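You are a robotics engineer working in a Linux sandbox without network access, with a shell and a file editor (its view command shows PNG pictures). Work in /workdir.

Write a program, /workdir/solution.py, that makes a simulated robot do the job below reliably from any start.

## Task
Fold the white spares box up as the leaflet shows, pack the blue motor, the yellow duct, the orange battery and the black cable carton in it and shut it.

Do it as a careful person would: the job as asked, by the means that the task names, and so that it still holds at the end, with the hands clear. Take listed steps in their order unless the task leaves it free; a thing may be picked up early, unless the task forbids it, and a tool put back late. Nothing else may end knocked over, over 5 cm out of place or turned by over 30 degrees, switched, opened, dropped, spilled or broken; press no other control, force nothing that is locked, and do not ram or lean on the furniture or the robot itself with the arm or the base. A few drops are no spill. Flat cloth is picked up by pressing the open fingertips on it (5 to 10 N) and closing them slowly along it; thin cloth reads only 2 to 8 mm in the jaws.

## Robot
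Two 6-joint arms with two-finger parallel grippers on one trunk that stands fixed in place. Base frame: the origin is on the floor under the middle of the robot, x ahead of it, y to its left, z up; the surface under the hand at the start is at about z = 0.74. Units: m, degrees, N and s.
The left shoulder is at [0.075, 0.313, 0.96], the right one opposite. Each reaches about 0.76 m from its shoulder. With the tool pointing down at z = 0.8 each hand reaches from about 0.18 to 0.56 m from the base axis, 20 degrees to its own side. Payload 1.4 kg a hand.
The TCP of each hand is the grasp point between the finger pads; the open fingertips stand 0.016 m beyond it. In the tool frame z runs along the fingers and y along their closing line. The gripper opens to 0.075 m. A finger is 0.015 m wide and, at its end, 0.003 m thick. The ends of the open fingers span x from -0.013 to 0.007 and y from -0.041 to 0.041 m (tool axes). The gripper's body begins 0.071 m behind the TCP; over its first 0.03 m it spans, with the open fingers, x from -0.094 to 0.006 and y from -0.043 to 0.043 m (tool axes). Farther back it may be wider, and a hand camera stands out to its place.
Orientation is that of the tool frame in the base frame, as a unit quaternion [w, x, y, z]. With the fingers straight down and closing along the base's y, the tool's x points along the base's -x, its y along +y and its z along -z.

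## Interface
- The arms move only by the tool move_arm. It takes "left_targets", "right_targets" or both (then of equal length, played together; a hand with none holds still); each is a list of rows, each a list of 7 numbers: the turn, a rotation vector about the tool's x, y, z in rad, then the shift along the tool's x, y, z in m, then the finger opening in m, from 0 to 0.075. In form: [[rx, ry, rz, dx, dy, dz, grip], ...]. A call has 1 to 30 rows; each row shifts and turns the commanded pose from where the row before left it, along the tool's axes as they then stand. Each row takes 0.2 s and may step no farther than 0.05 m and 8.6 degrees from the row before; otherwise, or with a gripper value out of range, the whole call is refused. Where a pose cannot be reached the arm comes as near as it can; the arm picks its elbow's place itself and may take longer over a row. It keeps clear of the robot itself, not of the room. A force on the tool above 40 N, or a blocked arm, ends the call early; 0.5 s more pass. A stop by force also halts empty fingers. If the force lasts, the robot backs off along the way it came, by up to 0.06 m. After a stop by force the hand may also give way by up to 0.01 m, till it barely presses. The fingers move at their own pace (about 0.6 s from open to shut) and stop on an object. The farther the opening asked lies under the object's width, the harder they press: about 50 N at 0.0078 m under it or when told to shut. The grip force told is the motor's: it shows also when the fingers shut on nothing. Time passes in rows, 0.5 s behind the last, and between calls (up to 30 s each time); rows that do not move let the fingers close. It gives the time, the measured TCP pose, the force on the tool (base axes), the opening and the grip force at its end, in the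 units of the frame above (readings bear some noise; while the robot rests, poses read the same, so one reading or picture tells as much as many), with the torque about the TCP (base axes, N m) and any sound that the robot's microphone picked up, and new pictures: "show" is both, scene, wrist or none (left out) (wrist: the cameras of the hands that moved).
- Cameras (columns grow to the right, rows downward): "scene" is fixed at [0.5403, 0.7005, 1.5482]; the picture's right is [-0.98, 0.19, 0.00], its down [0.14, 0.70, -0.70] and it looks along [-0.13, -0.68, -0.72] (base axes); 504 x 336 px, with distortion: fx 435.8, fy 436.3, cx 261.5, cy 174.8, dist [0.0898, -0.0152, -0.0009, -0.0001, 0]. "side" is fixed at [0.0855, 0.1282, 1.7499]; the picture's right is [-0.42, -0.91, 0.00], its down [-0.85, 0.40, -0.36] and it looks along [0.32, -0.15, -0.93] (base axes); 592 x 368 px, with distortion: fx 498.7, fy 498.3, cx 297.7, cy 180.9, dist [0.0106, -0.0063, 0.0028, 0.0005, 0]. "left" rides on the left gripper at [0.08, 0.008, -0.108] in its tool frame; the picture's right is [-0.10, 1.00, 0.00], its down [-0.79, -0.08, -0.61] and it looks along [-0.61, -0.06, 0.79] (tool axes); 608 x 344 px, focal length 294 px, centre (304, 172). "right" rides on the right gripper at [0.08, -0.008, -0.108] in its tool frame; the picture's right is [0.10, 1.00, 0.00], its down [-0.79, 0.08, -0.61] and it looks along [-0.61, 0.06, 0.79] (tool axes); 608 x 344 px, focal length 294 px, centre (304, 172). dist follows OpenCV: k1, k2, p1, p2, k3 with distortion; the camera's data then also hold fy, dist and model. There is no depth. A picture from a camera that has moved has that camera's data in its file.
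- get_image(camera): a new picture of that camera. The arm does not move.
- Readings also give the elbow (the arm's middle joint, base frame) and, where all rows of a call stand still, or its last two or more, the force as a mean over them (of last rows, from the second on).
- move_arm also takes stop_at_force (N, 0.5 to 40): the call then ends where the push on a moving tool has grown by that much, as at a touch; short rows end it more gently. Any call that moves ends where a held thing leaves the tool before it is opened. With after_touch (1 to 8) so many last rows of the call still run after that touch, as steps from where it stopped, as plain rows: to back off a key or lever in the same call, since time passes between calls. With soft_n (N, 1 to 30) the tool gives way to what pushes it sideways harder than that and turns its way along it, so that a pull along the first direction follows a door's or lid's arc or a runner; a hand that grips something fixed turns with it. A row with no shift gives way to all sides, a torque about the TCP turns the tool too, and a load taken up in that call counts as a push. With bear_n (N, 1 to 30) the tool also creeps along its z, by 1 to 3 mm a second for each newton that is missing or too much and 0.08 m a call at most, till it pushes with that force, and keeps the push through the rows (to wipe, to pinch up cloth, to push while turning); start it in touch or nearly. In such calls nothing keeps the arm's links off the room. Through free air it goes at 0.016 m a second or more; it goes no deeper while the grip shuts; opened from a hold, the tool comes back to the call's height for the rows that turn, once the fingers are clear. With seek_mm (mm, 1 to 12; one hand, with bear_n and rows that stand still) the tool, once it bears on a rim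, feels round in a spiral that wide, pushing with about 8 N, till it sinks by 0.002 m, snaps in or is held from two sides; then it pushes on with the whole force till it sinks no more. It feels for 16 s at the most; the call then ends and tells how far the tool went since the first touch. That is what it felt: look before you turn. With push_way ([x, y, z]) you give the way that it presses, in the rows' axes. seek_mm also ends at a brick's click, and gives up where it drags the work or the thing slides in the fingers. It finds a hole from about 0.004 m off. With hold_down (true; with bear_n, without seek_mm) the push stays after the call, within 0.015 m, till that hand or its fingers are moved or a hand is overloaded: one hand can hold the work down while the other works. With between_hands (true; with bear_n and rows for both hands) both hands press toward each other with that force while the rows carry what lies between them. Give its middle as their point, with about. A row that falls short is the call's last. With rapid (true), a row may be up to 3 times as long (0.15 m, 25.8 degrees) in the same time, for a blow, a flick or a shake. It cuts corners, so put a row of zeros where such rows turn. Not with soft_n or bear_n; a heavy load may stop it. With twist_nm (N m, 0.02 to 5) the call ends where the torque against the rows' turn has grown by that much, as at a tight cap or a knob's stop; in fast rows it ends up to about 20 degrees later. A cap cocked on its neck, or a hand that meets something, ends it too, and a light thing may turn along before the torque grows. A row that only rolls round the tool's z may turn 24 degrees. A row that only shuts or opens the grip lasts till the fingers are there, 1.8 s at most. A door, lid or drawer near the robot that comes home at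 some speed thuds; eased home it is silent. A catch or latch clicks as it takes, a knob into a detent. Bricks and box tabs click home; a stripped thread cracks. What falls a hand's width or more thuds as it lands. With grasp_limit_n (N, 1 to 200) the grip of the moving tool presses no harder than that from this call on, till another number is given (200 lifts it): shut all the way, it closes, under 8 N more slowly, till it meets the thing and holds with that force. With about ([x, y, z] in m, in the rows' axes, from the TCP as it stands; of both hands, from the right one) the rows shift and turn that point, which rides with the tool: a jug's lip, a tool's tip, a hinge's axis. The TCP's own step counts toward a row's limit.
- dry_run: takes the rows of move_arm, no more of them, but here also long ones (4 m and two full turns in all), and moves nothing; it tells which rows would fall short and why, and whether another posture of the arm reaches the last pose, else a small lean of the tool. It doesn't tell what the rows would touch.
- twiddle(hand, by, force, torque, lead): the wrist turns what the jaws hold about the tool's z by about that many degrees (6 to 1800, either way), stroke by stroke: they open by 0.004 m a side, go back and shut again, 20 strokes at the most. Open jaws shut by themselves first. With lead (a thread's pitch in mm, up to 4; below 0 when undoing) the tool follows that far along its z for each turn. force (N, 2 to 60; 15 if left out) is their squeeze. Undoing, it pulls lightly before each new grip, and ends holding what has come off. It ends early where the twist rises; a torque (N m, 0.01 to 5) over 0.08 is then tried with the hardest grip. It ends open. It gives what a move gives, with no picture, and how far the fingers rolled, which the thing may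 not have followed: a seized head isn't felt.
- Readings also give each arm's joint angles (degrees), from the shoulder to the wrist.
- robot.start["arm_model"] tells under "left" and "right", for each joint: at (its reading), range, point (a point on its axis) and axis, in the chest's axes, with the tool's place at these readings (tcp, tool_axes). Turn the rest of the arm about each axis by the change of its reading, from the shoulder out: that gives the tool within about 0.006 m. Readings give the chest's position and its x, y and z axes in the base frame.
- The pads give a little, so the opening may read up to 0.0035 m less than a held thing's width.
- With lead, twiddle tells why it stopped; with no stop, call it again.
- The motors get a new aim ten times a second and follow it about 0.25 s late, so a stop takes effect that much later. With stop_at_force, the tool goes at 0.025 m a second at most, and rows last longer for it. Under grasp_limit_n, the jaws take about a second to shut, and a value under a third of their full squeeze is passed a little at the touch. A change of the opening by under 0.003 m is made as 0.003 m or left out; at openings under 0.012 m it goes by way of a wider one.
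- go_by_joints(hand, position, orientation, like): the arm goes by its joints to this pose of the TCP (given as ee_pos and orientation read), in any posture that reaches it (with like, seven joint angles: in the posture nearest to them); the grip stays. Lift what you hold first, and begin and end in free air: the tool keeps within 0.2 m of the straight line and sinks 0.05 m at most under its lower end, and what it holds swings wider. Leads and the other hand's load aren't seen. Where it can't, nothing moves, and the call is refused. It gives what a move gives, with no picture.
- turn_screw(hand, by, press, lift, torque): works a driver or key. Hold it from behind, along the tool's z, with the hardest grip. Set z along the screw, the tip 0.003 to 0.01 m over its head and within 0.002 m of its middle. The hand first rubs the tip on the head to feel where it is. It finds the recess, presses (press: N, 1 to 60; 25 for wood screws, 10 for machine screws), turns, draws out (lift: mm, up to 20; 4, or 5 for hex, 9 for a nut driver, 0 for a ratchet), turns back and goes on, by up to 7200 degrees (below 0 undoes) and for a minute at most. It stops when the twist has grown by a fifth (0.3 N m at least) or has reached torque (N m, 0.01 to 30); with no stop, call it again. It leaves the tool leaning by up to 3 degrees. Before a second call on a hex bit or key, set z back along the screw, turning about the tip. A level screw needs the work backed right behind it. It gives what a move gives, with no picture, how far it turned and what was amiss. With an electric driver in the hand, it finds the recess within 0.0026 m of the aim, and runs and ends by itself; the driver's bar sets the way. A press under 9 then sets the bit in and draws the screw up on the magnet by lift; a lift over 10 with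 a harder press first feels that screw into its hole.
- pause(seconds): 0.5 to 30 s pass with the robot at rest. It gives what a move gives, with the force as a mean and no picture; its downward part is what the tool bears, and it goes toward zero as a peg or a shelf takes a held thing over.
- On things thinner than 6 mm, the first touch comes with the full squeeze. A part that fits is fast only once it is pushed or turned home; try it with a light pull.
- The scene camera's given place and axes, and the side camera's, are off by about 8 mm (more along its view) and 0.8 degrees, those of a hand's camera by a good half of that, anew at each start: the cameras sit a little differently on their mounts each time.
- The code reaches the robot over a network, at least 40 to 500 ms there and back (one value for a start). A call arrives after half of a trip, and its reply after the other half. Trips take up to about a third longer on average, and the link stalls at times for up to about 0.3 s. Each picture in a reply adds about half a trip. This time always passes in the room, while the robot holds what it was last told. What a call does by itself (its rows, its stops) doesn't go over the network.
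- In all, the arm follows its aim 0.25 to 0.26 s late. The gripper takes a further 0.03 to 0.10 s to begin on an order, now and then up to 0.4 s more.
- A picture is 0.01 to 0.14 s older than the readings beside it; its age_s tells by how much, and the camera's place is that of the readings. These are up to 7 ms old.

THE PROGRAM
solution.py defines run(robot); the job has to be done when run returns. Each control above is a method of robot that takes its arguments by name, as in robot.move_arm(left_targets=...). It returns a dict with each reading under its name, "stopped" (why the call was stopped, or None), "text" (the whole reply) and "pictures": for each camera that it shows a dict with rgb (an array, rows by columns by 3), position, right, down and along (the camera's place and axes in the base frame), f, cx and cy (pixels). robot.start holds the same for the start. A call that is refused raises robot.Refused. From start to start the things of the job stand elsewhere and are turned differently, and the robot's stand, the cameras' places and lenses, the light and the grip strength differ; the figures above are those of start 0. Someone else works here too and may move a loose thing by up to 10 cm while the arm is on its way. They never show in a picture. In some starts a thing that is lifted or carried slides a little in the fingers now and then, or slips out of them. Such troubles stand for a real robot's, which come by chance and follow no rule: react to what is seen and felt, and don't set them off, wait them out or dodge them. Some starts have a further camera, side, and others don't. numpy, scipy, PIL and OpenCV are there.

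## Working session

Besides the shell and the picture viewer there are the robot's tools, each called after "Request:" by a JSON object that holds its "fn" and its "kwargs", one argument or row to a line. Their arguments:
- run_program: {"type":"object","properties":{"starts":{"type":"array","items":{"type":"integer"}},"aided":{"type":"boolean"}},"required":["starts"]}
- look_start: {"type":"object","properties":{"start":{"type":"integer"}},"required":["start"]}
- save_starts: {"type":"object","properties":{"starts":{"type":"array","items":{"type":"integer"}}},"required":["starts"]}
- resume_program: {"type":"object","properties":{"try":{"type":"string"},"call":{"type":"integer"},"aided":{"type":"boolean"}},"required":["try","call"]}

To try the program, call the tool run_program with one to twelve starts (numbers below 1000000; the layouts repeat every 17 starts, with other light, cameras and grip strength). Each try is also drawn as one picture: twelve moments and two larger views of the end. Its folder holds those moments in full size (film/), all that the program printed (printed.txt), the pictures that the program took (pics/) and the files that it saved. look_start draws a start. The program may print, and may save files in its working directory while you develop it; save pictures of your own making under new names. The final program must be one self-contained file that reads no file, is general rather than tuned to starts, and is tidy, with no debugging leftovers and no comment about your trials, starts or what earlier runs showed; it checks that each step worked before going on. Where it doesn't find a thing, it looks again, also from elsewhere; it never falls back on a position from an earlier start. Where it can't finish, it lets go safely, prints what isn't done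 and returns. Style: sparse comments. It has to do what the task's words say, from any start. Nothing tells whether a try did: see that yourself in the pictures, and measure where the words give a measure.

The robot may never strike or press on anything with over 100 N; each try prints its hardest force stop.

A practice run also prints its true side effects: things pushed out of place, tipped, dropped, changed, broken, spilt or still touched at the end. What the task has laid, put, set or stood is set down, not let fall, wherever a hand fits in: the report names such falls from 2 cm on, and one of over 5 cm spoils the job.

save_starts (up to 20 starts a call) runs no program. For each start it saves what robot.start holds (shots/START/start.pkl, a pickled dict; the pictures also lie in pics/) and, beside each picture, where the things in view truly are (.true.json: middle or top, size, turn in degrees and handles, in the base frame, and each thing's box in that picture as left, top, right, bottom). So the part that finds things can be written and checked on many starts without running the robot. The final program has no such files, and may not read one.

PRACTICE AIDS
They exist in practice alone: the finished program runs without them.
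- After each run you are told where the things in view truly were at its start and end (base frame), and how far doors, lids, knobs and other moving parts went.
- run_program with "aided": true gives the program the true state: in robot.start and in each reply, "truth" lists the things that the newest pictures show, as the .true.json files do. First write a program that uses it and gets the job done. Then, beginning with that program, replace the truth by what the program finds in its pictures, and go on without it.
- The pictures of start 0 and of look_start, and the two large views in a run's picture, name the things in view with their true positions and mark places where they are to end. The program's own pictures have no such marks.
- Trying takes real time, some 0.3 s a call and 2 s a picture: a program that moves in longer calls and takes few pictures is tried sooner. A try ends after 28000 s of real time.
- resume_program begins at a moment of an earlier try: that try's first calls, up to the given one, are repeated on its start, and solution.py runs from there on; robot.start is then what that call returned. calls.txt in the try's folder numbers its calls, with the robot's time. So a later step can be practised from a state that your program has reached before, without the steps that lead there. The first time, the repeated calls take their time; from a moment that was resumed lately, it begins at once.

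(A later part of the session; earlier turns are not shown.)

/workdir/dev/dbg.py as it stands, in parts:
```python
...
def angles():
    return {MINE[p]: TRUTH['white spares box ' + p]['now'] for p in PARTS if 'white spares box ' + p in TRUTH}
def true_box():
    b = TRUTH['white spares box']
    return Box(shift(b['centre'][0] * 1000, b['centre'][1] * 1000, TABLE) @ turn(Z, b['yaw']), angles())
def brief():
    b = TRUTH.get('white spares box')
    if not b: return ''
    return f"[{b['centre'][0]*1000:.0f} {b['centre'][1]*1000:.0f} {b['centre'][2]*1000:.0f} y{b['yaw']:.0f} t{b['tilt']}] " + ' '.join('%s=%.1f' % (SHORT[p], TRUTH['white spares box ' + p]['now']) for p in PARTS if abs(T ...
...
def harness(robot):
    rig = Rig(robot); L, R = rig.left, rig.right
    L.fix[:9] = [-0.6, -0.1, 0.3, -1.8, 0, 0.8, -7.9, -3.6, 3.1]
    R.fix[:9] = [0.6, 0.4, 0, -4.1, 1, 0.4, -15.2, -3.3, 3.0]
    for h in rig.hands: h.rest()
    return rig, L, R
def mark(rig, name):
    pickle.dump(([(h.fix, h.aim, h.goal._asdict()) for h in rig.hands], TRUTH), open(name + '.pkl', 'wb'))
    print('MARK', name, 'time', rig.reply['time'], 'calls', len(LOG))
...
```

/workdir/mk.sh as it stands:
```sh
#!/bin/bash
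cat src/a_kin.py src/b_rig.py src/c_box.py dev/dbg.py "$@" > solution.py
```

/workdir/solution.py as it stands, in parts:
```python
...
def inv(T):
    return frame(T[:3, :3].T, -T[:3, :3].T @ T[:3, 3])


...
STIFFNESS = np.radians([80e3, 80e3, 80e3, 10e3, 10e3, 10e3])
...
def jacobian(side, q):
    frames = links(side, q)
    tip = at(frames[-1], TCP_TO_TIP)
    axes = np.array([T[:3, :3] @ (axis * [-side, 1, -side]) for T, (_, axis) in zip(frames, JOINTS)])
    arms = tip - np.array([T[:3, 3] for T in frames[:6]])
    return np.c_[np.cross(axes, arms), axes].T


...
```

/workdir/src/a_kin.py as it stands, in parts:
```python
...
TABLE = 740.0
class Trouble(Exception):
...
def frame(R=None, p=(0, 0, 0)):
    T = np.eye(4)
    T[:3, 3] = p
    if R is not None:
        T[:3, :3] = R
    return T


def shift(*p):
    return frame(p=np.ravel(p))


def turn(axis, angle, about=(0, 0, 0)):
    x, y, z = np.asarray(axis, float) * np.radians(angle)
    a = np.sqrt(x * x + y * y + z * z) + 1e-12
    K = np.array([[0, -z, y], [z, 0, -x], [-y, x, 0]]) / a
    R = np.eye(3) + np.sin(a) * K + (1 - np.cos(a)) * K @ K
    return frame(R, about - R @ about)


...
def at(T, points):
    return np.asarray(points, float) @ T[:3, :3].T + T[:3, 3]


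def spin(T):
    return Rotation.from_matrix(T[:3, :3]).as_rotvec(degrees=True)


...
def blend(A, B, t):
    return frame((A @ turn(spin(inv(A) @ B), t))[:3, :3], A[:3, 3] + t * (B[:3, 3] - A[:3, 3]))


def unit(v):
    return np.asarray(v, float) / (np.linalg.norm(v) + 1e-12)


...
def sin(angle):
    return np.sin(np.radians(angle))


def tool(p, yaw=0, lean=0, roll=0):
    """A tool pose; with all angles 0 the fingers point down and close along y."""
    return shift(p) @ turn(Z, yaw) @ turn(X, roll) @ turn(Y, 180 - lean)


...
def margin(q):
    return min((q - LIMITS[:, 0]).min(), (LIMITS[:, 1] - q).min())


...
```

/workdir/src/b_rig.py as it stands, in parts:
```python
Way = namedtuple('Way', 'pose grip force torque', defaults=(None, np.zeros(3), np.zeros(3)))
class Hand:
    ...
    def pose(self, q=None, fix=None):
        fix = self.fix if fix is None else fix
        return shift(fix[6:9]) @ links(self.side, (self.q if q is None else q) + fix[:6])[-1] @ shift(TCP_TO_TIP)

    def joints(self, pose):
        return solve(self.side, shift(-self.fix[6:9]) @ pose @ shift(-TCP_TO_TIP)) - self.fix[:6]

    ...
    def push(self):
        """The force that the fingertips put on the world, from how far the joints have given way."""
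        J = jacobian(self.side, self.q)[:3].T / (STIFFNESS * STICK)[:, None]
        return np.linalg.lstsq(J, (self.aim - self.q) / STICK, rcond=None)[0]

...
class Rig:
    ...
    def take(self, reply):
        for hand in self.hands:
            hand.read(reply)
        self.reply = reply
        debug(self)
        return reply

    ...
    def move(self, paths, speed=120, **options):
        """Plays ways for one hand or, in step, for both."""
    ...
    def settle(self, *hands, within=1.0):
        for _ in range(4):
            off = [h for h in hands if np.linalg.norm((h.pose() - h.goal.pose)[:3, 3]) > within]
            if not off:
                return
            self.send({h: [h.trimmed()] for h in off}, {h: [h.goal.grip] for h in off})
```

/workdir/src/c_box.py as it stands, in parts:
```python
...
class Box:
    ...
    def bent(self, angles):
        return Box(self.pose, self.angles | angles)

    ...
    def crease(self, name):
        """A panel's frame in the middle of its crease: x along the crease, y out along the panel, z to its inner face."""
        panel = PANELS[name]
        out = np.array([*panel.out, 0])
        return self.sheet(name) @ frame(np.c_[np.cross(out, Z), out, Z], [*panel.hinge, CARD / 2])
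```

View /workdir/v/top.png

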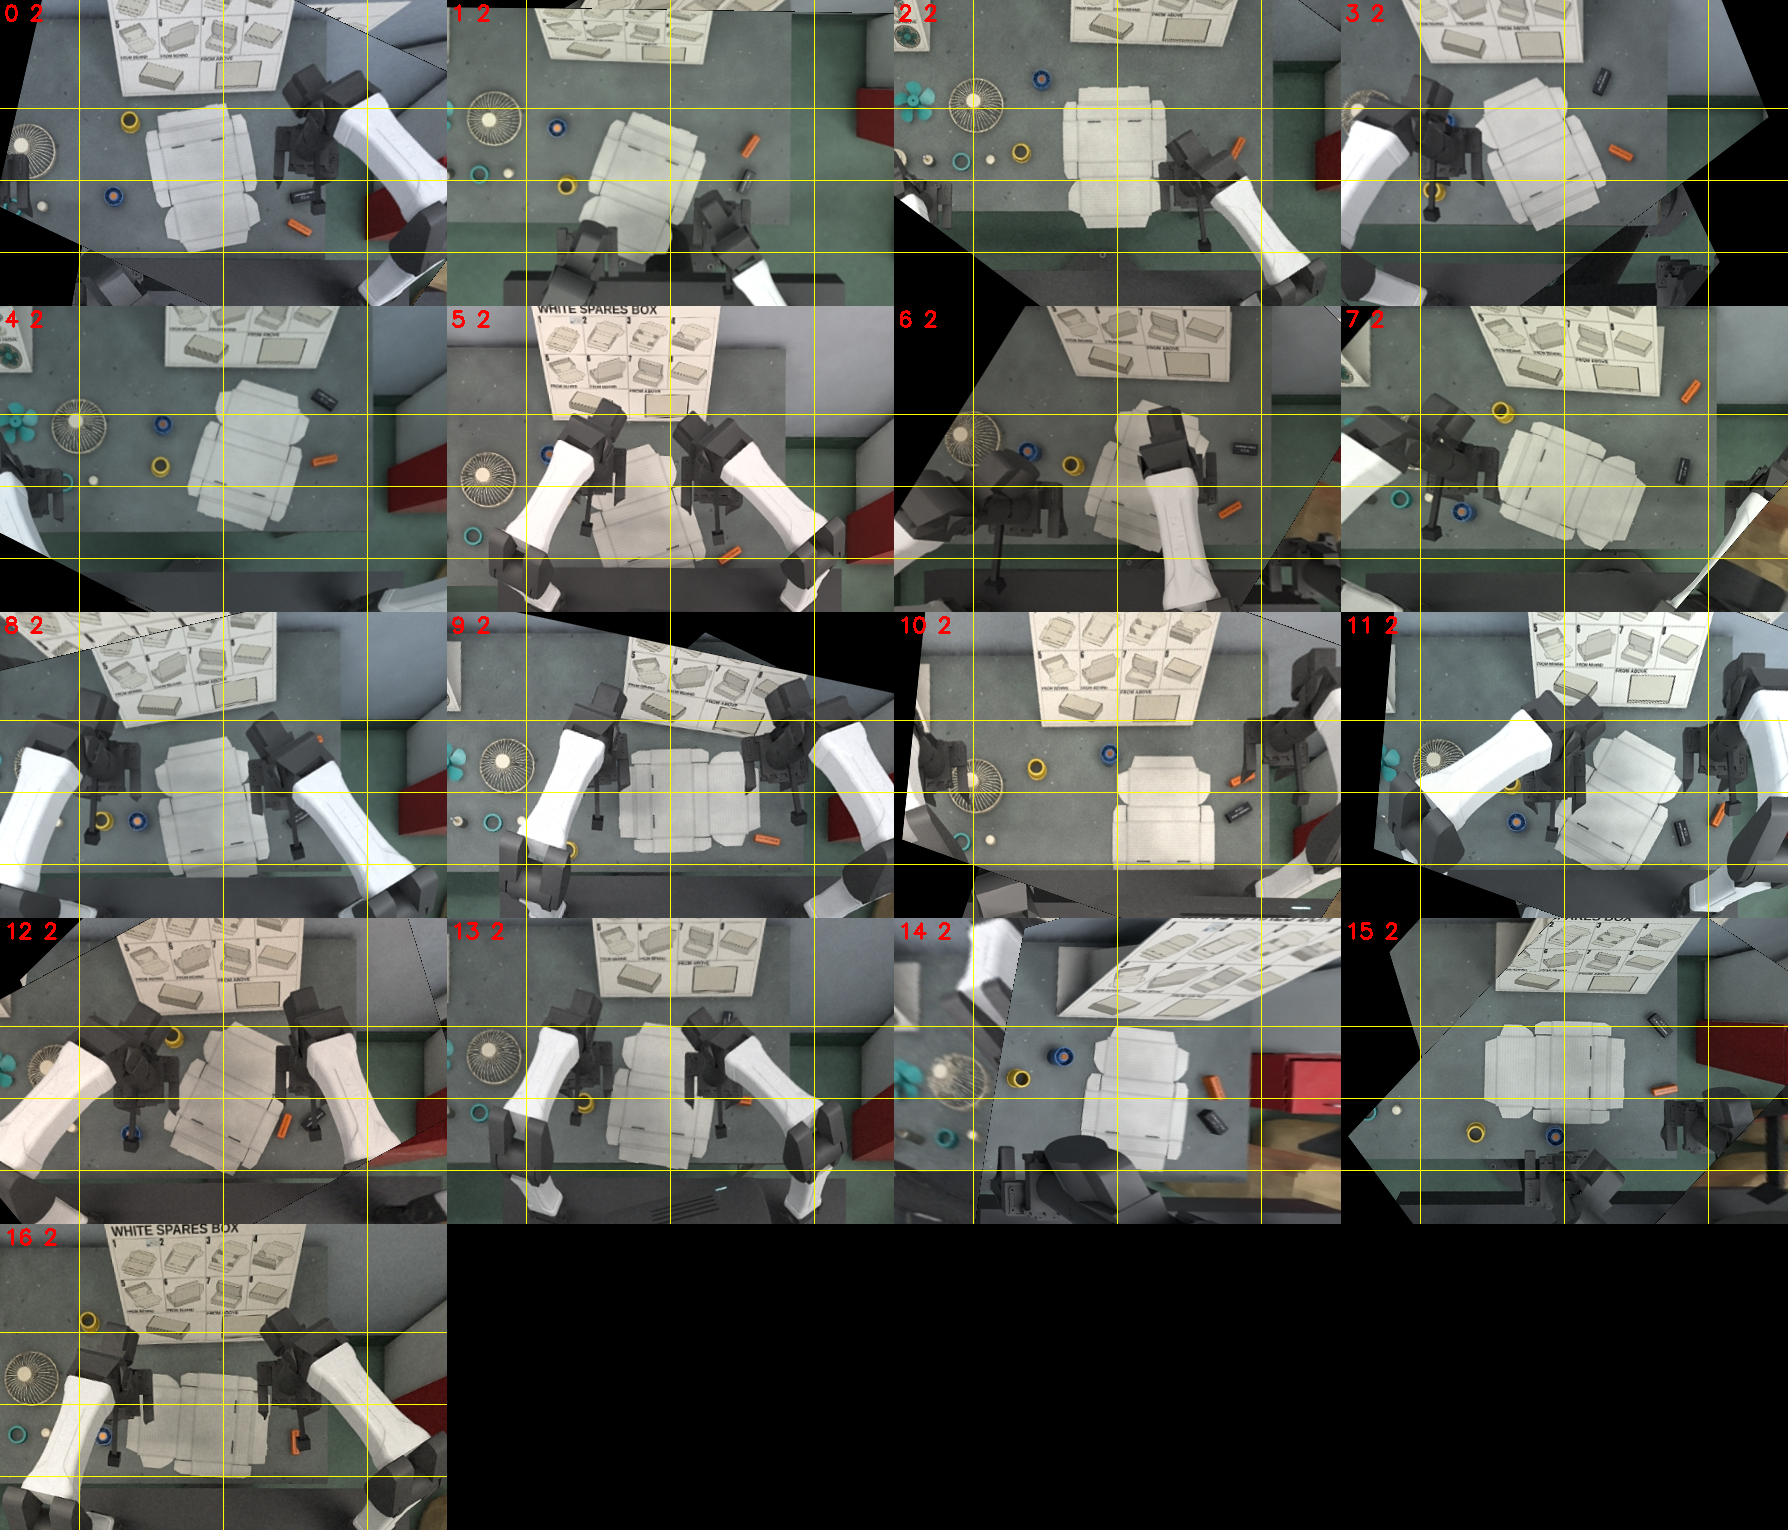

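```bash
cd /workdir && cat > /tmp/a.py <<'EOF'
import sys;sys.path.insert(0,'/workdir')
from solution import *
LOG=pickle.load(open('runs/015_start13/log.pkl','rb'))
np.set_printoptions(precision=2)
for i in range(2,14):
    q,aim,F,g=LOG[i]['right'];J=jacobian(-1,q)
    print(i,q.round(1),aim-q,F,g)
q=LOG[8]['right'][0];J=jacobian(-1,q)[:3]
C=J@np.diag(np.radians(1)/STIFFNESS)@J.T;print(C);print(np.linalg.inv(C));print(J.round())
EOF
python3 /tmp/a.py
```

```text
2 [ 25.2  38.1 109.2  31.6  80.8  33.8] [-0.1   2.56  0.63 -2.1   1.09 -0.45] [ 1.5  0.5 10.2] 29.8
3 [ 26.9  39.3 106.8  31.8  79.8  35.6] [ 1.97  0.99 -2.08 -7.63 -5.53  2.24] [ -4.9 -11.4   6.1] 30.4
4 [ 26.9  39.  106.9  31.9  79.8  35.6] [ 1.98 -1.85 -2.75 -6.37 -6.55  2.41] [-0.5 -8.4 -3.1] 30.599999999999998
5 [ 26.9  38.5 106.8  32.5  79.8  35.6] [ 2.03 -1.82 -2.76 -6.48 -6.58  2.46] [-1.4 -9.  -3.3] 30.5
6 [ 27.   38.4 106.6  32.9  79.9  35.7] [ 2.03 -2.02 -2.7  -6.37 -6.58  2.45] [-1.1 -9.2 -2.6] 30.599999999999998
7 [ 27.1  38.2 106.5  33.2  79.9  35.7] [ 2.09 -2.01 -2.85 -6.2  -6.44  2.61] [ -1.2 -10.1  -3.3] 30.599999999999998
8 [ 27.3  38.2 106.   33.9  80.3  35.6] [ 2.02 -2.22 -2.58 -6.45 -6.67  2.78] [-1.8 -9.3 -3.7] 30.599999999999998
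9 [ 27.4  37.8 106.1  34.1  80.6  36. ] [ 2.04 -1.95 -2.96 -6.14 -6.79  2.54] [-2.5 -9.9 -3.9] 30.5
10 [ 27.7  37.8 105.3  35.1  80.8  35.9] [ 1.97 -2.03 -2.57 -6.62 -6.78  2.82] [-2.  -8.2 -2.7] 30.599999999999998
11 [ 21.1  34.1 115.5  24.   71.9  31. ] [-0.32 -0.69  0.36 -0.42 -0.66 -0.52] [ 2.5  0.9 -1.7] 29.8
12 [ 15.7  35.6 122.6   9.7  58.3  29.1] [ 2.19  1.96 -1.68 -2.35 -0.21  1.57] [-0.2  0.9 -0.2] 29.8
13 [ 17.8  34.2 120.5  10.6  56.5  31. ] [ 0.26 -0.72 -0.21 -0.45 -0.73  0.57] [ 0.3 -0.4 -1.8] 29.8
[[8.31 1.65 0.53]
 [1.65 5.48 1.37]
 [0.53 1.37 2.07]]
[[ 0.13 -0.04 -0.01]
 [-0.04  0.23 -0.14]
 [-0.01 -0.14  0.58]]
[[-209. -184. -368. -223.   82.    6.]
 [ 286.  -95. -190. -115. -155.   40.]
 [   0. -330. -167.   25.  -54.    6.]]
```

```bash
cd /workdir && cat > dev/lib.py <<'EOF'

def moment(name, angle, rest=0):
    length = {'side': 112, 'ear': 36, 'wing': 96, 'flap': 183}.get(name.split()[-1], 200)
    return length * (0.18 * np.sign(angle - rest) + 0.047 * (angle - max(rest, 0.55 * (angle - 10))))

def finger(box, name, angle, r, z, slant, gap, s, along=0, inward=0, across=0, down=0, which=1):
    """One fingertip's pad edge at a point of the panel's crease frame."""
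    flat = box.bent({name: 0}).crease(name)
    C = box.bent({name: angle}).crease(name)
    R = flat[:3, :3] @ turn(X, -slant)[:3, :3] @ np.diag([s, -s, -1])
    pad = np.array([0, -which * s * gap / 2, 0])
    F = C[:3, :3] @ [0, -inward, across] - down * flat[:3, 2]
    return Way(frame(R, at(C, (along, r, z))) @ shift(-pad), gap, F, np.cross(R @ pad, F))

def up(way, dz, grip=None):
    way = way if isinstance(way, Way) else Way(way)
    return Way(shift(0, 0, dz) @ way.pose, way.grip if grip is None else grip)

def travel(rig, ends, floor=65):
    """Joint-space moves through free air."""
    paths = {}
    for h, end in ends.items():
        end = end if isinstance(end, Way) else Way(end)
        q0, q1 = h.joints(h.goal.pose), h.joints(end.pose)
        if margin(q1) < 0.2: raise Trouble(f'{h.name} cannot reach {end.pose[:3,3]} {q1}')
        t = np.linspace(0, 1, 9)[1:]
        for bump in range(0, 40, 3):
            poses = [h.pose(q0 + (q1 - q0) * u - bump * np.sin(np.pi * u) * np.eye(6)[1]) for u in t]
            if min(T[2, 3] for T in poses[:-1]) >= min(TABLE + floor, h.goal.pose[2, 3], end.pose[2, 3]) - 1: break
        g = h.goal.grip if end.grip is None else end.grip
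        paths[h] = [Way(T, h.goal.grip + (g - h.goal.grip) * u) for T, u in zip(poses, t)]
    rig.move(paths, 230)

def press(rig, h, T, f):
    travel(rig, {h: up(T, 60, 0)})
    rig.move({h: [up(T, 7)]}, 200)
    rig.move({h: [T, Way(T, 0, -f * Z)]}, 40)

def lift(rig, h, dz=60):
    rig.move({h: [Way(h.goal.pose), shift(0, 0, dz) @ h.goal.pose]}, 200)

def pad_at(h, s, which=1):
    return at(h.pose(), (0, -which * s * h.gap / 2, 0))

def prise(rig, h, box, name, reach, s, height, pull, N=8, g=30):
    """Lifts a flat panel's edge by friction so that it stays a little off the table."""
    f = lambda *a, **k: finger(box, name, *a, 10, g, s, **k)
    flat = inv(box.bent({name: 0}).crease(name))
    travel(rig, {h: up(f(0, reach + 6, -1.5), 60)})
    rig.move({h: [f(0, reach + 6, 5)]}, 200); rig.settle(h, within=1.5)
    rig.move({h: [f(0, reach + 6, -1.5), f(0, reach + 5, -1.5, down=6)]}, 25)
    z0 = at(flat, pad_at(h, s))[2]
    rig.move({h: [f(0, reach, -1.5, down=3, inward=3), f(0, reach - 3, -1.5, down=3, inward=N)]}, 20)
    print('edge', at(flat, pad_at(h, s)), z0)
    extra = 1.5; want = np.degrees(np.arcsin(height / reach))
    for a in (want / 2, want, want, want):
        rig.move({h: [f(a, reach - 3, -1.5, inward=N, across=pull + extra)]}, 25)
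        p = at(flat, pad_at(h, s)); z = p[2] - z0
        print('  prise', p, h.push(), brief())
        if z > height - 2.5: break
        extra += 0.45 * (reach * sin(a) - z)
    rig.move({h: [f(want * 0.3, reach, -1.5, inward=2), f(want * 0.3, reach + 10, -1.5)]}, 50)
    print('prised', brief())
    return z0

def fold_side(rig, h, holder, name):
    box = true_box().bent({name: 0}); sg = 1 if name[0] == 'r' else -1; s = sg; g = 30
    press(rig, holder, box.pose @ tool((-45 * sg, 0, 2), 90, 0, -25 * sg), 30)
    z0 = prise(rig, h, box, name, 41.5, s, 23, 3.5)
    f = lambda *a, **k: finger(box, name, *a, g, s, **k)
    rig.move({h: [f(0, 52, 5, 32), f(0, 50, z0 + 2, 32)]}, 60); rig.settle(h)
    rig.move({h: [f(0, 34, z0 + 2, 32, inward=1)]}, 25); print('scoop', at(inv(box.pose), pad_at(h, s)), brief())
    arc = lambda a, rest=0: f(a, 32, np.interp(a, [90, 150], [-1.5, -3]), np.interp(a, [70, 150], [32, 10]), across=max(moment(name, a, rest), 0) / 32 + np.interp(a, [135, 150], [0, 10]))
    for aa in ((15, 30, 45, 60), (75, 90, 105), (120, 135), (143, 150)):
        rig.move({h: [arc(a) for a in aa]}, 50); print(aa[-1], at(inv(box.pose), pad_at(h, s)), h.push(), brief())
    rig.take(rig.robot.pause(seconds=3)); print(brief())
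    rig.move({h: [arc(a, 87) for a in (135, 120, 105, 90, 80)] + [up(arc(75), 40)]}, 100); print('side done', brief())
    lift(rig, holder)

def fold_ear(rig, h, name, s, to, hold):
    box = true_box(); a0 = box.angles[name]
    def way(a, g, z=0, m=0):
        C = box.bent({name: a}).crease(name); sg = np.sign(C[2, 0])
        R = C[:3, :3] @ np.array([[0, -s, 0], [0, 0, sg * s], [-sg, 0, 0]]).T
        return Way(frame(R, at(C, (sg * (3 + z), 37 if 'front' in name else 35, 0))), g, 0 * Z, m * C[:3, 0])
    travel(rig, {h: way(a0, 30, 45)})
    rig.move({h: [way(a0, 30, 20)]}, 200); rig.settle(h, within=1.5)
    rig.move({h: [way(a0, 30), way(a0, 0), way(a0, 0)]}, 80); print('ear gap', h.gap, brief())
    rig.move({h: [way(a, 0, 0, moment(name, a, -20)) for a in np.linspace(a0, to, 8)[1:]]}, 100); print(h.push(), brief())
    rig.take(rig.robot.pause(seconds=hold))
    rig.move({h: [way(a, 0, 0, (a - 88) * 1.7) for a in np.linspace(to, 92, 4)[1:]] + [way(92, 25), way(92, 25, 45)]}, 100); print('ear done', brief())

def drag(rig, h, spot, target, yaw):
    box = true_box(); grip = inv(box.pose) @ tool(at(box.pose, (*spot, 2)), yaw)
    A, B = box.pose @ grip, target @ grip
    way = unit(B[:3, 3] - A[:3, 3]); sense = np.sign(spin(B @ inv(A))[2])
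    travel(rig, {h: up(A, 60, 60)}); rig.move({h: [up(A, 7)]}, 200); rig.move({h: [A, Way(A, 60, -8 * Z)]}, 40)
    rig.move({h: [Way(blend(A, B, t), 60, -8 * Z + 1.5 * way, sense * 90 * Z) for t in (0.03, 0.5, 1)] + [Way(B, 60, -8 * Z)]}, 60)
    lift(rig, h); print('dragged', brief())
EOF
cat > dev/e4.py <<'EOF'
def main(robot):
    rig,L,R=harness(robot)
    fold_side(rig,R,L,'right side');mark(rig,'a')
    fold_side(rig,L,R,'left side');mark(rig,'b')
EOF
./mk.sh dev/lib.py dev/e4.py
```

```text
(no output)
```

Request:
{"fn": "run_program", "kwargs": {
  "starts": [13],
  "aided": true
}}

```text
start 13: the program ran to its end; ended at 78 s after 50 calls; force stops 0; side effects: none; picture: runs/016_start13/film.png
truly, at the start (base frame, m): white spares box middle [0.365, 0.034, 0.741], turned -98.0 degrees; blue motor middle [0.445, 0.357, 0.754], turned -2.0 degrees; white spares box inside top [0.367, 0.034, 0.743], turned -98.0 degrees; yellow duct middle [0.388, 0.245, 0.753], turned -75.0 degrees; orange battery middle [0.396, -0.182, 0.75], turned -99.0 degrees; black cable carton middle [0.605, -0.148, 0.749], turned 174.0 degrees; white spares box right side middle [0.347, -0.087, 0.741], turned to 0.0 degrees (shut 90.0, open 0.0); white spares box right front ear middle [0.267, -0.075, 0.741], turned to -0.0 degrees (shut 90.0, open 0.0); white spares box left front ear middle [0.302, 0.166, 0.741], turned to -0.0 degrees (shut 90.0, open 0.0); white spares box left side middle [0.383, 0.155, 0.741], turned to 0.0 degrees (shut 90.0, open 0.0); white spares box right back ear middle [0.426, -0.098, 0.741], turned to 0.0 degrees (shut 90.0, open 0.0); white spares box front wall middle [0.286, 0.045, 0.741], turned to -0.0 degrees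 (shut 90.0, open 0.0); white spares box left back ear middle [0.461, 0.143, 0.741], turned to 0.0 degrees (shut 90.0, open 0.0); white spares box wall top middle [0.263, 0.049, 0.741], turned to -0.0 degrees (shut 90.0, open 0.0); white spares box inner wall middle [0.239, 0.052, 0.741], turned to -0.0 degrees (shut 90.0, open 0.0); white spares box back wall middle [0.444, 0.022, 0.741], turned to -0.0 degrees (shut 90.0, open 0.0)
truly, at the end (base frame, m): white spares box middle [0.365, 0.034, 0.741], turned -98.0 degrees; blue motor middle [0.445, 0.357, 0.754], turned -2.0 degrees; white spares box inside top [0.367, 0.034, 0.743], turned -98.0 degrees; yellow duct middle [0.388, 0.245, 0.753], turned -75.0 degrees; orange battery middle [0.396, -0.182, 0.75], turned -99.0 degrees; black cable carton middle [0.605, -0.148, 0.749], turned 174.0 degrees; white spares box left side middle [0.381, 0.144, 0.76], turned to 62.1 degrees (shut 90.0, open 0.0); white spares box right side middle [0.348, -0.087, 0.743], turned to 3.4 degrees (shut 90.0, open 0.0); white spares box left front ear middle [0.301, 0.156, 0.76], turned to 0.0 degrees (shut 90.0, open 0.0); white spares box left back ear middle [0.46, 0.132, 0.76], turned to 0.1 degrees (shut 90.0, open 0.0); white spares box front wall middle [0.286, 0.046, 0.742], turned to 0.0 degrees (shut 90.0, open 0.0); white spares box back wall middle [0.444, 0.022, 0.742], turned to 0.1 degrees (shut 90.0, open 0.0); white spares box right back ear middle [0.426, -0.098, 0.743], turned to 0.1 degrees (shut 90.0, open 0.0); white spares box right front ear middle [0.267, -0.075, 0.743], turned to -0.0 degrees (shut 90.0, open 0.0); white spares box wall top middle [0.263, 0.049, 0.742], turned to -0.0 degrees (shut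 90.0, open 0.0); white spares box inner wall middle [0.24, 0.052, 0.742], turned to -0.0 degrees (shut 90.0, open 0.0)
truly, parts that move: white spares box right side turns from 90 (shut) to 0 (open) degrees: 0 at the start, 0 to 16.8 on the way, 3.4 at the end; white spares box right front ear turns from 90 (shut) to 0 (open) degrees: -0 at the start, -0 to -0 on the way, -0 at the end; white spares box left front ear turns from 90 (shut) to 0 (open) degrees: -0 at the start, -0 to -0 on the way, 0 at the end; white spares box left side turns from 90 (shut) to 0 (open) degrees: 0 at the start, 0 to 88.5 on the way, 62.1 at the end; white spares box right back ear turns from 90 (shut) to 0 (open) degrees: 0 at the start, 0 to 0.1 on the way, 0.1 at the end; white spares box front wall turns from 90 (shut) to 0 (open) degrees: -0 at the start, -0 to -0 on the way, 0 at the end; white spares box left back ear turns from 90 (shut) to 0 (open) degrees: 0 at the start, 0 to 0.1 on the way, 0.1 at the end; white spares box wall top turns from 90 (shut) to 0 (open) degrees: -0 at the start, -0 to -0 on the way, -0 at the end
edge [-0.9 37.  -1.7] -2.8083737682688934
  prise [-1.3 34.6 10.5] [1.2 8.1 2.4] [365 34 741 y-98 t0] RS=16.8
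  prise [-13.  -18.9  37.1] [0.5 0.6 1.5] [365 34 741 y-98 t0] RS=1.7
prised [365 34 741 y-98 t0] RS=1.7
scoop [140.9   0.6   0.1] [365 34 741 y-98 t0] RS=1.4
60 [93.   8.6 49.6] [ 0.1  1.3 -0.2] [365 34 741 y-98 t0] RS=3.4
105 [51.8 10.4 48.7] [-0.4  0.7 -1.5] [365 34 741 y-98 t0] RS=3.4
135 [43.9  8.5 22.9] [-0.5  0.4 -1.1] [365 34 741 y-98 t0] RS=3.4
150 [31.   8.3  3.4] [ 0.4  2.7 -6.7] [365 34 741 y-98 t0] RS=3.4
[365 34 741 y-98 t0] RS=3.4
side done [365 34 741 y-98 t0] RS=3.4
MARK a time 37.8 calls 24
edge [ 1.3 35.2  0.4] -0.20084112328174797
  prise [ 1.7 34.  10.8] [-1.3 -8.1  2.7] [365 34 741 y-98 t0] LS=13.5 RS=3.4
  prise [ 1.7 30.1 20.5] [-1.4 -8.9  1.5] [365 34 741 y-98 t0] LS=28.4 RS=3.4
prised [365 34 741 y-98 t0] LS=8.4 RS=3.4
scoop [-135.4   -1.     3.6] [365 34 741 y-98 t0] LS=9.3 RS=3.4
60 [-113.1   -1.5   34.3] [-0.9 -4.9  1.8] [365 34 741 y-98 t0] LS=64.3 RS=3.4
105 [-65.6  -0.9  37.4] [-0.3 -1.9  0.3] [365 34 741 y-98 t0] LS=88.5 RS=3.4
135 [-47.3  -1.5  17. ] [-0.  -0.7 -1.6] [365 34 741 y-98 t0] LS=63.1 RS=3.4
150 [-36.7  -2.8   4.7] [ -0.8  -3.9 -10. ] [365 34 741 y-98 t0] LS=63.1 RS=3.4
[365 34 741 y-98 t0] LS=63.0 RS=3.4
side done [365 34 741 y-98 t0] LS=62.1 RS=3.4
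MARK b time 77.9 calls 50
```

```bash
cd /workdir && ls && cat src/a_kin.py src/b_rig.py src/c_box.py
```

```text
dev
mk.sh
old
pics
runs
shots
solution.py
src
start0
v
"""Folds the spares box, packs it and shuts it. Lengths are in mm, angles in degrees, forces in N."""
from collections import namedtuple

import cv2
import numpy as np
from scipy.ndimage import map_coordinates
from scipy.optimize import least_squares
from scipy.spatial.transform import Rotation

X, Y, Z = np.eye(3)
TABLE = 740.0


class Trouble(Exception):
    pass


# ---- frames ----

def frame(R=None, p=(0, 0, 0)):
    T = np.eye(4)
    T[:3, 3] = p
    if R is not None:
        T[:3, :3] = R
    return T


def shift(*p):
    return frame(p=np.ravel(p))


def turn(axis, angle, about=(0, 0, 0)):
    x, y, z = np.asarray(axis, float) * np.radians(angle)
    a = np.sqrt(x * x + y * y + z * z) + 1e-12
    K = np.array([[0, -z, y], [z, 0, -x], [-y, x, 0]]) / a
    R = np.eye(3) + np.sin(a) * K + (1 - np.cos(a)) * K @ K
    return frame(R, about - R @ about)


def inv(T):
    return frame(T[:3, :3].T, -T[:3, :3].T @ T[:3, 3])


def at(T, points):
    return np.asarray(points, float) @ T[:3, :3].T + T[:3, 3]


def spin(T):
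    return Rotation.from_matrix(T[:3, :3]).as_rotvec(degrees=True)


def nudge(v):
    return shift(v[:3]) @ turn(v[3:6], 1)


def blend(A, B, t):
    return frame((A @ turn(spin(inv(A) @ B), t))[:3, :3], A[:3, 3] + t * (B[:3, 3] - A[:3, 3]))


def unit(v):
    return np.asarray(v, float) / (np.linalg.norm(v) + 1e-12)


def heading(v):
    return np.degrees(np.arctan2(v[1], v[0]))


def wrap(angle, period=360):
    return (angle + period / 2) % period - period / 2


def cos(angle):
    return np.cos(np.radians(angle))


def sin(angle):
    return np.sin(np.radians(angle))


def tool(p, yaw=0, lean=0, roll=0):
    """A tool pose; with all angles 0 the fingers point down and close along y."""
    return shift(p) @ turn(Z, yaw) @ turn(X, roll) @ turn(Y, 180 - lean)


# ---- the arms ----

LIMITS = np.array([[-148, 173], [-88, 118], [18, 175], [-88, 88], [2, 178], [-118, 118.]])
STIFFNESS = np.radians([80e3, 80e3, 80e3, 10e3, 10e3, 10e3])
STICK = np.array([0.3, 0.85, 0.62, 0.42, 0.42, 0.4])
SHOULDER = np.array([60., -300, 960])
UPPER, FORE, FORE_BEND = 264, np.hypot(60, 245), heading([245, 60])
WRIST_TO_TCP = np.array([44, 0, 166.4])
TCP_TO_TIP = np.array([-3., 0, 16])
JOINTS = [(SHOULDER, Z), ((20, 0, 0), Y), ((0, 0, UPPER), Y), ((-60, 0, 245), Y), ((0, 0, 74), X), ((0, 0, 0), Z)]
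ZERO = np.array([0, 0, 0, 0, 90, 0])


def links(side, q):
    """The frames of the six joints and of the TCP; side is 1 for the left arm and -1 for the right."""
    frames = [np.eye(4)]
    for (offset, axis), angle in zip(JOINTS, q - ZERO):
        frames.append(frames[-1] @ shift(offset) @ turn(axis, angle))
    frames.append(frames[-1] @ shift(WRIST_TO_TCP))
    mirror = np.diag([1., -side, 1, 1])
    return [mirror @ T @ mirror for T in frames[1:]]


def solve(side, T):
    """Joint angles for a pose of the TCP; out of reach, the elbow is straight."""
    mirror = np.diag([1., -side, 1, 1])
    T = mirror @ T @ mirror
    w = at(T, -WRIST_TO_TCP) - SHOULDER
    M = turn(Z, -heading(w)) @ T
    pitch = heading([M[2, 2], M[0, 2]]) % 360
    out, up = np.hypot(w[0], w[1]) - 20 - 74 * sin(pitch), w[2] - 74 * cos(pitch)
    bend = np.degrees(np.arccos(np.clip((out ** 2 + up ** 2 - UPPER ** 2 - FORE ** 2) / (2 * UPPER * FORE), -1, 1)))
    lift = heading([up, out]) - heading([UPPER + FORE * cos(bend), FORE * sin(bend)])
    return np.array([heading(w), lift, bend + FORE_BEND, pitch - lift - bend - FORE_BEND,
                     np.degrees(np.arccos(np.clip(M[1, 2], -1, 1))), heading([M[1, 1], M[1, 0]])])


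def margin(q):
    return min((q - LIMITS[:, 0]).min(), (LIMITS[:, 1] - q).min())


def jacobian(side, q):
    frames = links(side, q)
    tip = at(frames[-1], TCP_TO_TIP)
    axes = np.array([T[:3, :3] @ (axis * [-side, 1, -side]) for T, (_, axis) in zip(frames, JOINTS)])
    arms = tip - np.array([T[:3, 3] for T in frames[:6]])
    return np.c_[np.cross(axes, arms), axes].T


Way = namedtuple('Way', 'pose grip force torque', defaults=(None, np.zeros(3), np.zeros(3)))


class Hand:
    """One arm. Its poses are those of the point between the fingertips, as it truly lies."""

    def __init__(self, name, reading):
        self.name = name
        self.side = 1 if name == 'left' else -1
        self.fix = np.zeros(15)  # joint offsets, shift of the arm's base, error of the camera's mount
        self.read(reading)
        self.rest()

    def read(self, reading):
        w, *xyz = reading[self.name + '_orientation']
        R = Rotation.from_quat([*xyz, w]).as_matrix()
        self.q = solve(self.side, frame(R, 1000 * np.array(reading[self.name + '_ee_pos'])))
        self.gap = 1000 * reading[self.name + '_finger_gap']
        self.force = np.array(reading[self.name + '_force'])

    def rest(self):
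        self.aim = self.q.copy()
        self.goal = Way(self.pose(), getattr(self, 'goal', Way(None, min(self.gap, 75))).grip)

    def pose(self, q=None, fix=None):
        fix = self.fix if fix is None else fix
        return shift(fix[6:9]) @ links(self.side, (self.q if q is None else q) + fix[:6])[-1] @ shift(TCP_TO_TIP)

    def joints(self, pose):
        return solve(self.side, shift(-self.fix[6:9]) @ pose @ shift(-TCP_TO_TIP)) - self.fix[:6]

    def bias(self, way, q):
        """How far the soft joints' aims must lie off q to press as the way asks."""
        return jacobian(self.side, q).T @ np.r_[way.force, way.torque] / STIFFNESS

    def push(self):
        """The force that the fingertips put on the world, from how far the joints have given way."""
        J = jacobian(self.side, self.q)[:3].T / (STIFFNESS * STICK)[:, None]
        return np.linalg.lstsq(J, (self.aim - self.q) / STICK, rcond=None)[0]

    def lead(self, ways):
        """Joint aims that run ahead of the ways by what the joints' friction holds back."""
        last = self.joints(self.goal.pose)
        ahead = np.clip(self.aim - last - self.bias(self.goal, last), -1.5 * STICK, 1.5 * STICK)
        aims = []
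        for way in ways:
            q = self.joints(way.pose)
            if margin(q) < 0.2:
                raise Trouble(f'the {self.name} hand cannot reach {way.pose[:3, 3].round()} {q.round()}')
            ahead += np.clip(np.abs(q - last) / 0.25, 0, 1) * (np.sign(q - last) * STICK - ahead)
            aims.append(q + ahead + self.bias(way, q))
            last = q
        return aims

    def trimmed(self):
        """The joint aim that should take out the present error in free air."""
        error = self.joints(self.goal.pose) - self.q
        sign = np.sign(error)
        ahead = sign * np.clip(sign * (self.aim - self.q), 0.8 * STICK, 2.5 * STICK)
        return np.where(np.abs(error) > 0.08, self.q + error + ahead, self.aim)

    def rows(self, aims, grips):
        rows = []
        for aim, grip in zip(aims, grips):
            aim = np.clip(aim, LIMITS[:, 0] + 0.1, LIMITS[:, 1] - 0.1)
            step = inv(links(self.side, self.aim)[-1]) @ links(self.side, aim)[-1]
            rows.append([*np.radians(spin(step)), *step[:3, 3] / 1000, np.clip(grip, 0, 75) / 1000])
            self.aim = aim
        return np.array(rows).tolist()


class Rig:
    def __init__(self, robot):
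        self.robot = robot
        self.left, self.right = self.hands = [Hand(name, robot.start) for name in ('left', 'right')]

    def take(self, reply):
        for hand in self.hands:
            hand.read(reply)
        self.reply = reply
        debug(self)
        return reply

    def send(self, aims, grips, **options):
        for i in range(0, len(next(iter(aims.values()))), 30):
            rows = {h.name + '_targets': h.rows(aims[h][i:i + 30], grips[h][i:i + 30]) for h in aims}
            if self.take(self.robot.move_arm(**rows, **{'show': 'none', **options}))['stopped']:
                for hand in aims:
                    hand.rest()
                return False
        return True

    def move(self, paths, speed=120, **options):
        """Plays ways for one hand or, in step, for both."""
        ways = {h: [h.goal] for h in paths}
        for step in zip(*paths.values()):
            ends = {h: w if isinstance(w, Way) else Way(w) for h, w in zip(paths, step)}
            count = 1
            for h, b in ends.items():
                a = ways[h][-1]
                b = ends[h] = b._replace(grip=a.grip if b.grip is None else b.grip)
                gone = inv(a.pose) @ b.pose
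                count = max(count, np.linalg.norm(gone[:3, 3]) / (0.2 * speed), abs(b.grip - a.grip) / max(0.2 * speed, 12),
                            np.linalg.norm(spin(gone)) / min(6, 0.12 * speed), np.linalg.norm(b.force - a.force) / 4)
            count = int(np.ceil(count - 0.05))
            for h, b in ends.items():
                a = ways[h][-1]
                ways[h] += [Way(blend(a.pose, b.pose, t), *(u + t * (v - u) for u, v in zip(a[1:], b[1:])))
                            for t in np.arange(1, count + 1) / count]
        done = self.send({h: h.lead(w[1:]) for h, w in ways.items()},
                         {h: [way.grip for way in w[1:]] for h, w in ways.items()}, **options)
        if done:
            for h in paths:
                h.goal = ways[h][-1]
        return done

    def settle(self, *hands, within=1.0):
        for _ in range(4):
            off = [h for h in hands if np.linalg.norm((h.pose() - h.goal.pose)[:3, 3]) > within]
            if not off:
                return
            self.send({h: [h.trimmed()] for h in off}, {h: [h.goal.grip] for h in off})


# ---- the box: x runs along the front wall, y toward the lid, z up from the table ----

CARD = 3.0
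Panel = namedtuple('Panel', 'parent hinge out outline')


def whole(half):
    return half + [(-x, y) for x, y in half[::-1]]


def sided(name, parent, hinge, out, outline):
    return {word + name: Panel(parent.format(word), (s * hinge[0], hinge[1]), (s * out[0], out[1]),
                               [(s * x, y) for x, y in outline][::s]) for word, s in (('left ', -1), ('right ', 1))}


PANELS = {
    'base': Panel(None, (0, 0), (0, 0), whole([(101.5, -59.2), (101.5, 59.1)])),
    **sided('side', 'base', (101.5, 0), (1, 0), [(101.5, -56), (143, -56), (143, 56), (101.5, 56)]),
    **sided('front ear', '{}side', (122, -56), (0, -1), [(104.5, -56), (104.5, -109), (131, -109), (141, -90), (141, -56)]),
    **sided('back ear', '{}side', (122, 56), (0, 1), [(141, 56), (141, 83), (130.5, 103), (105, 103), (105, 56)]),
    'front wall': Panel('base', (0, -59.2), (0, -1), whole([(103, -100.1), (103, -59.2)])),
    'wall top': Panel('front wall', (0, -100.1), (0, -1), whole([(98, -106.9), (98.5, -100.1)])),
    'inner wall': Panel('wall top', (0, -106.9), (0, -1),
                        whole([(38.5, -146), (40.5, -149.5), (71, -149.5), (73, -146), (96, -146), (98, -106.9)])),
    'back wall': Panel('base', (0, 59.1), (0, 1), whole([(102, 59.1), (102, 100.2)])),
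    'lid': Panel('back wall', (0, 100.2), (0, 1), whole([(97, 100.2), (97, 208.3)])),
    **sided('wing', 'lid', (97, 154), (1, 0), [(97, 106.5), (103, 108), (110, 112.5), (119.5, 123), (130, 142), (130, 188), (97, 202)]),
    'flap': Panel('lid', (0, 208.3), (0, 1), whole([(91.5, 208.3), (80, 240.5)])),
}


class Box:
    def __init__(self, pose, angles=()):
        self.pose = pose
        self.angles = {name: 0.0 for name in PANELS} | dict(angles)

    def bent(self, angles):
        return Box(self.pose, self.angles | angles)

    def sheet(self, name):
        """Takes points of the flat blank to where that panel now has them."""
        panel = PANELS[name]
        if panel.parent is None:
            return self.pose
        return self.sheet(panel.parent) @ turn(np.cross([*panel.out, 0], Z), self.angles[name], [*panel.hinge, CARD / 2])

    def crease(self, name):
        """A panel's frame in the middle of its crease: x along the crease, y out along the panel, z to its inner face."""
        panel = PANELS[name]
        out = np.array([*panel.out, 0])
        return self.sheet(name) @ frame(np.c_[np.cross(out, Z), out, Z], [*panel.hinge, CARD / 2])
```

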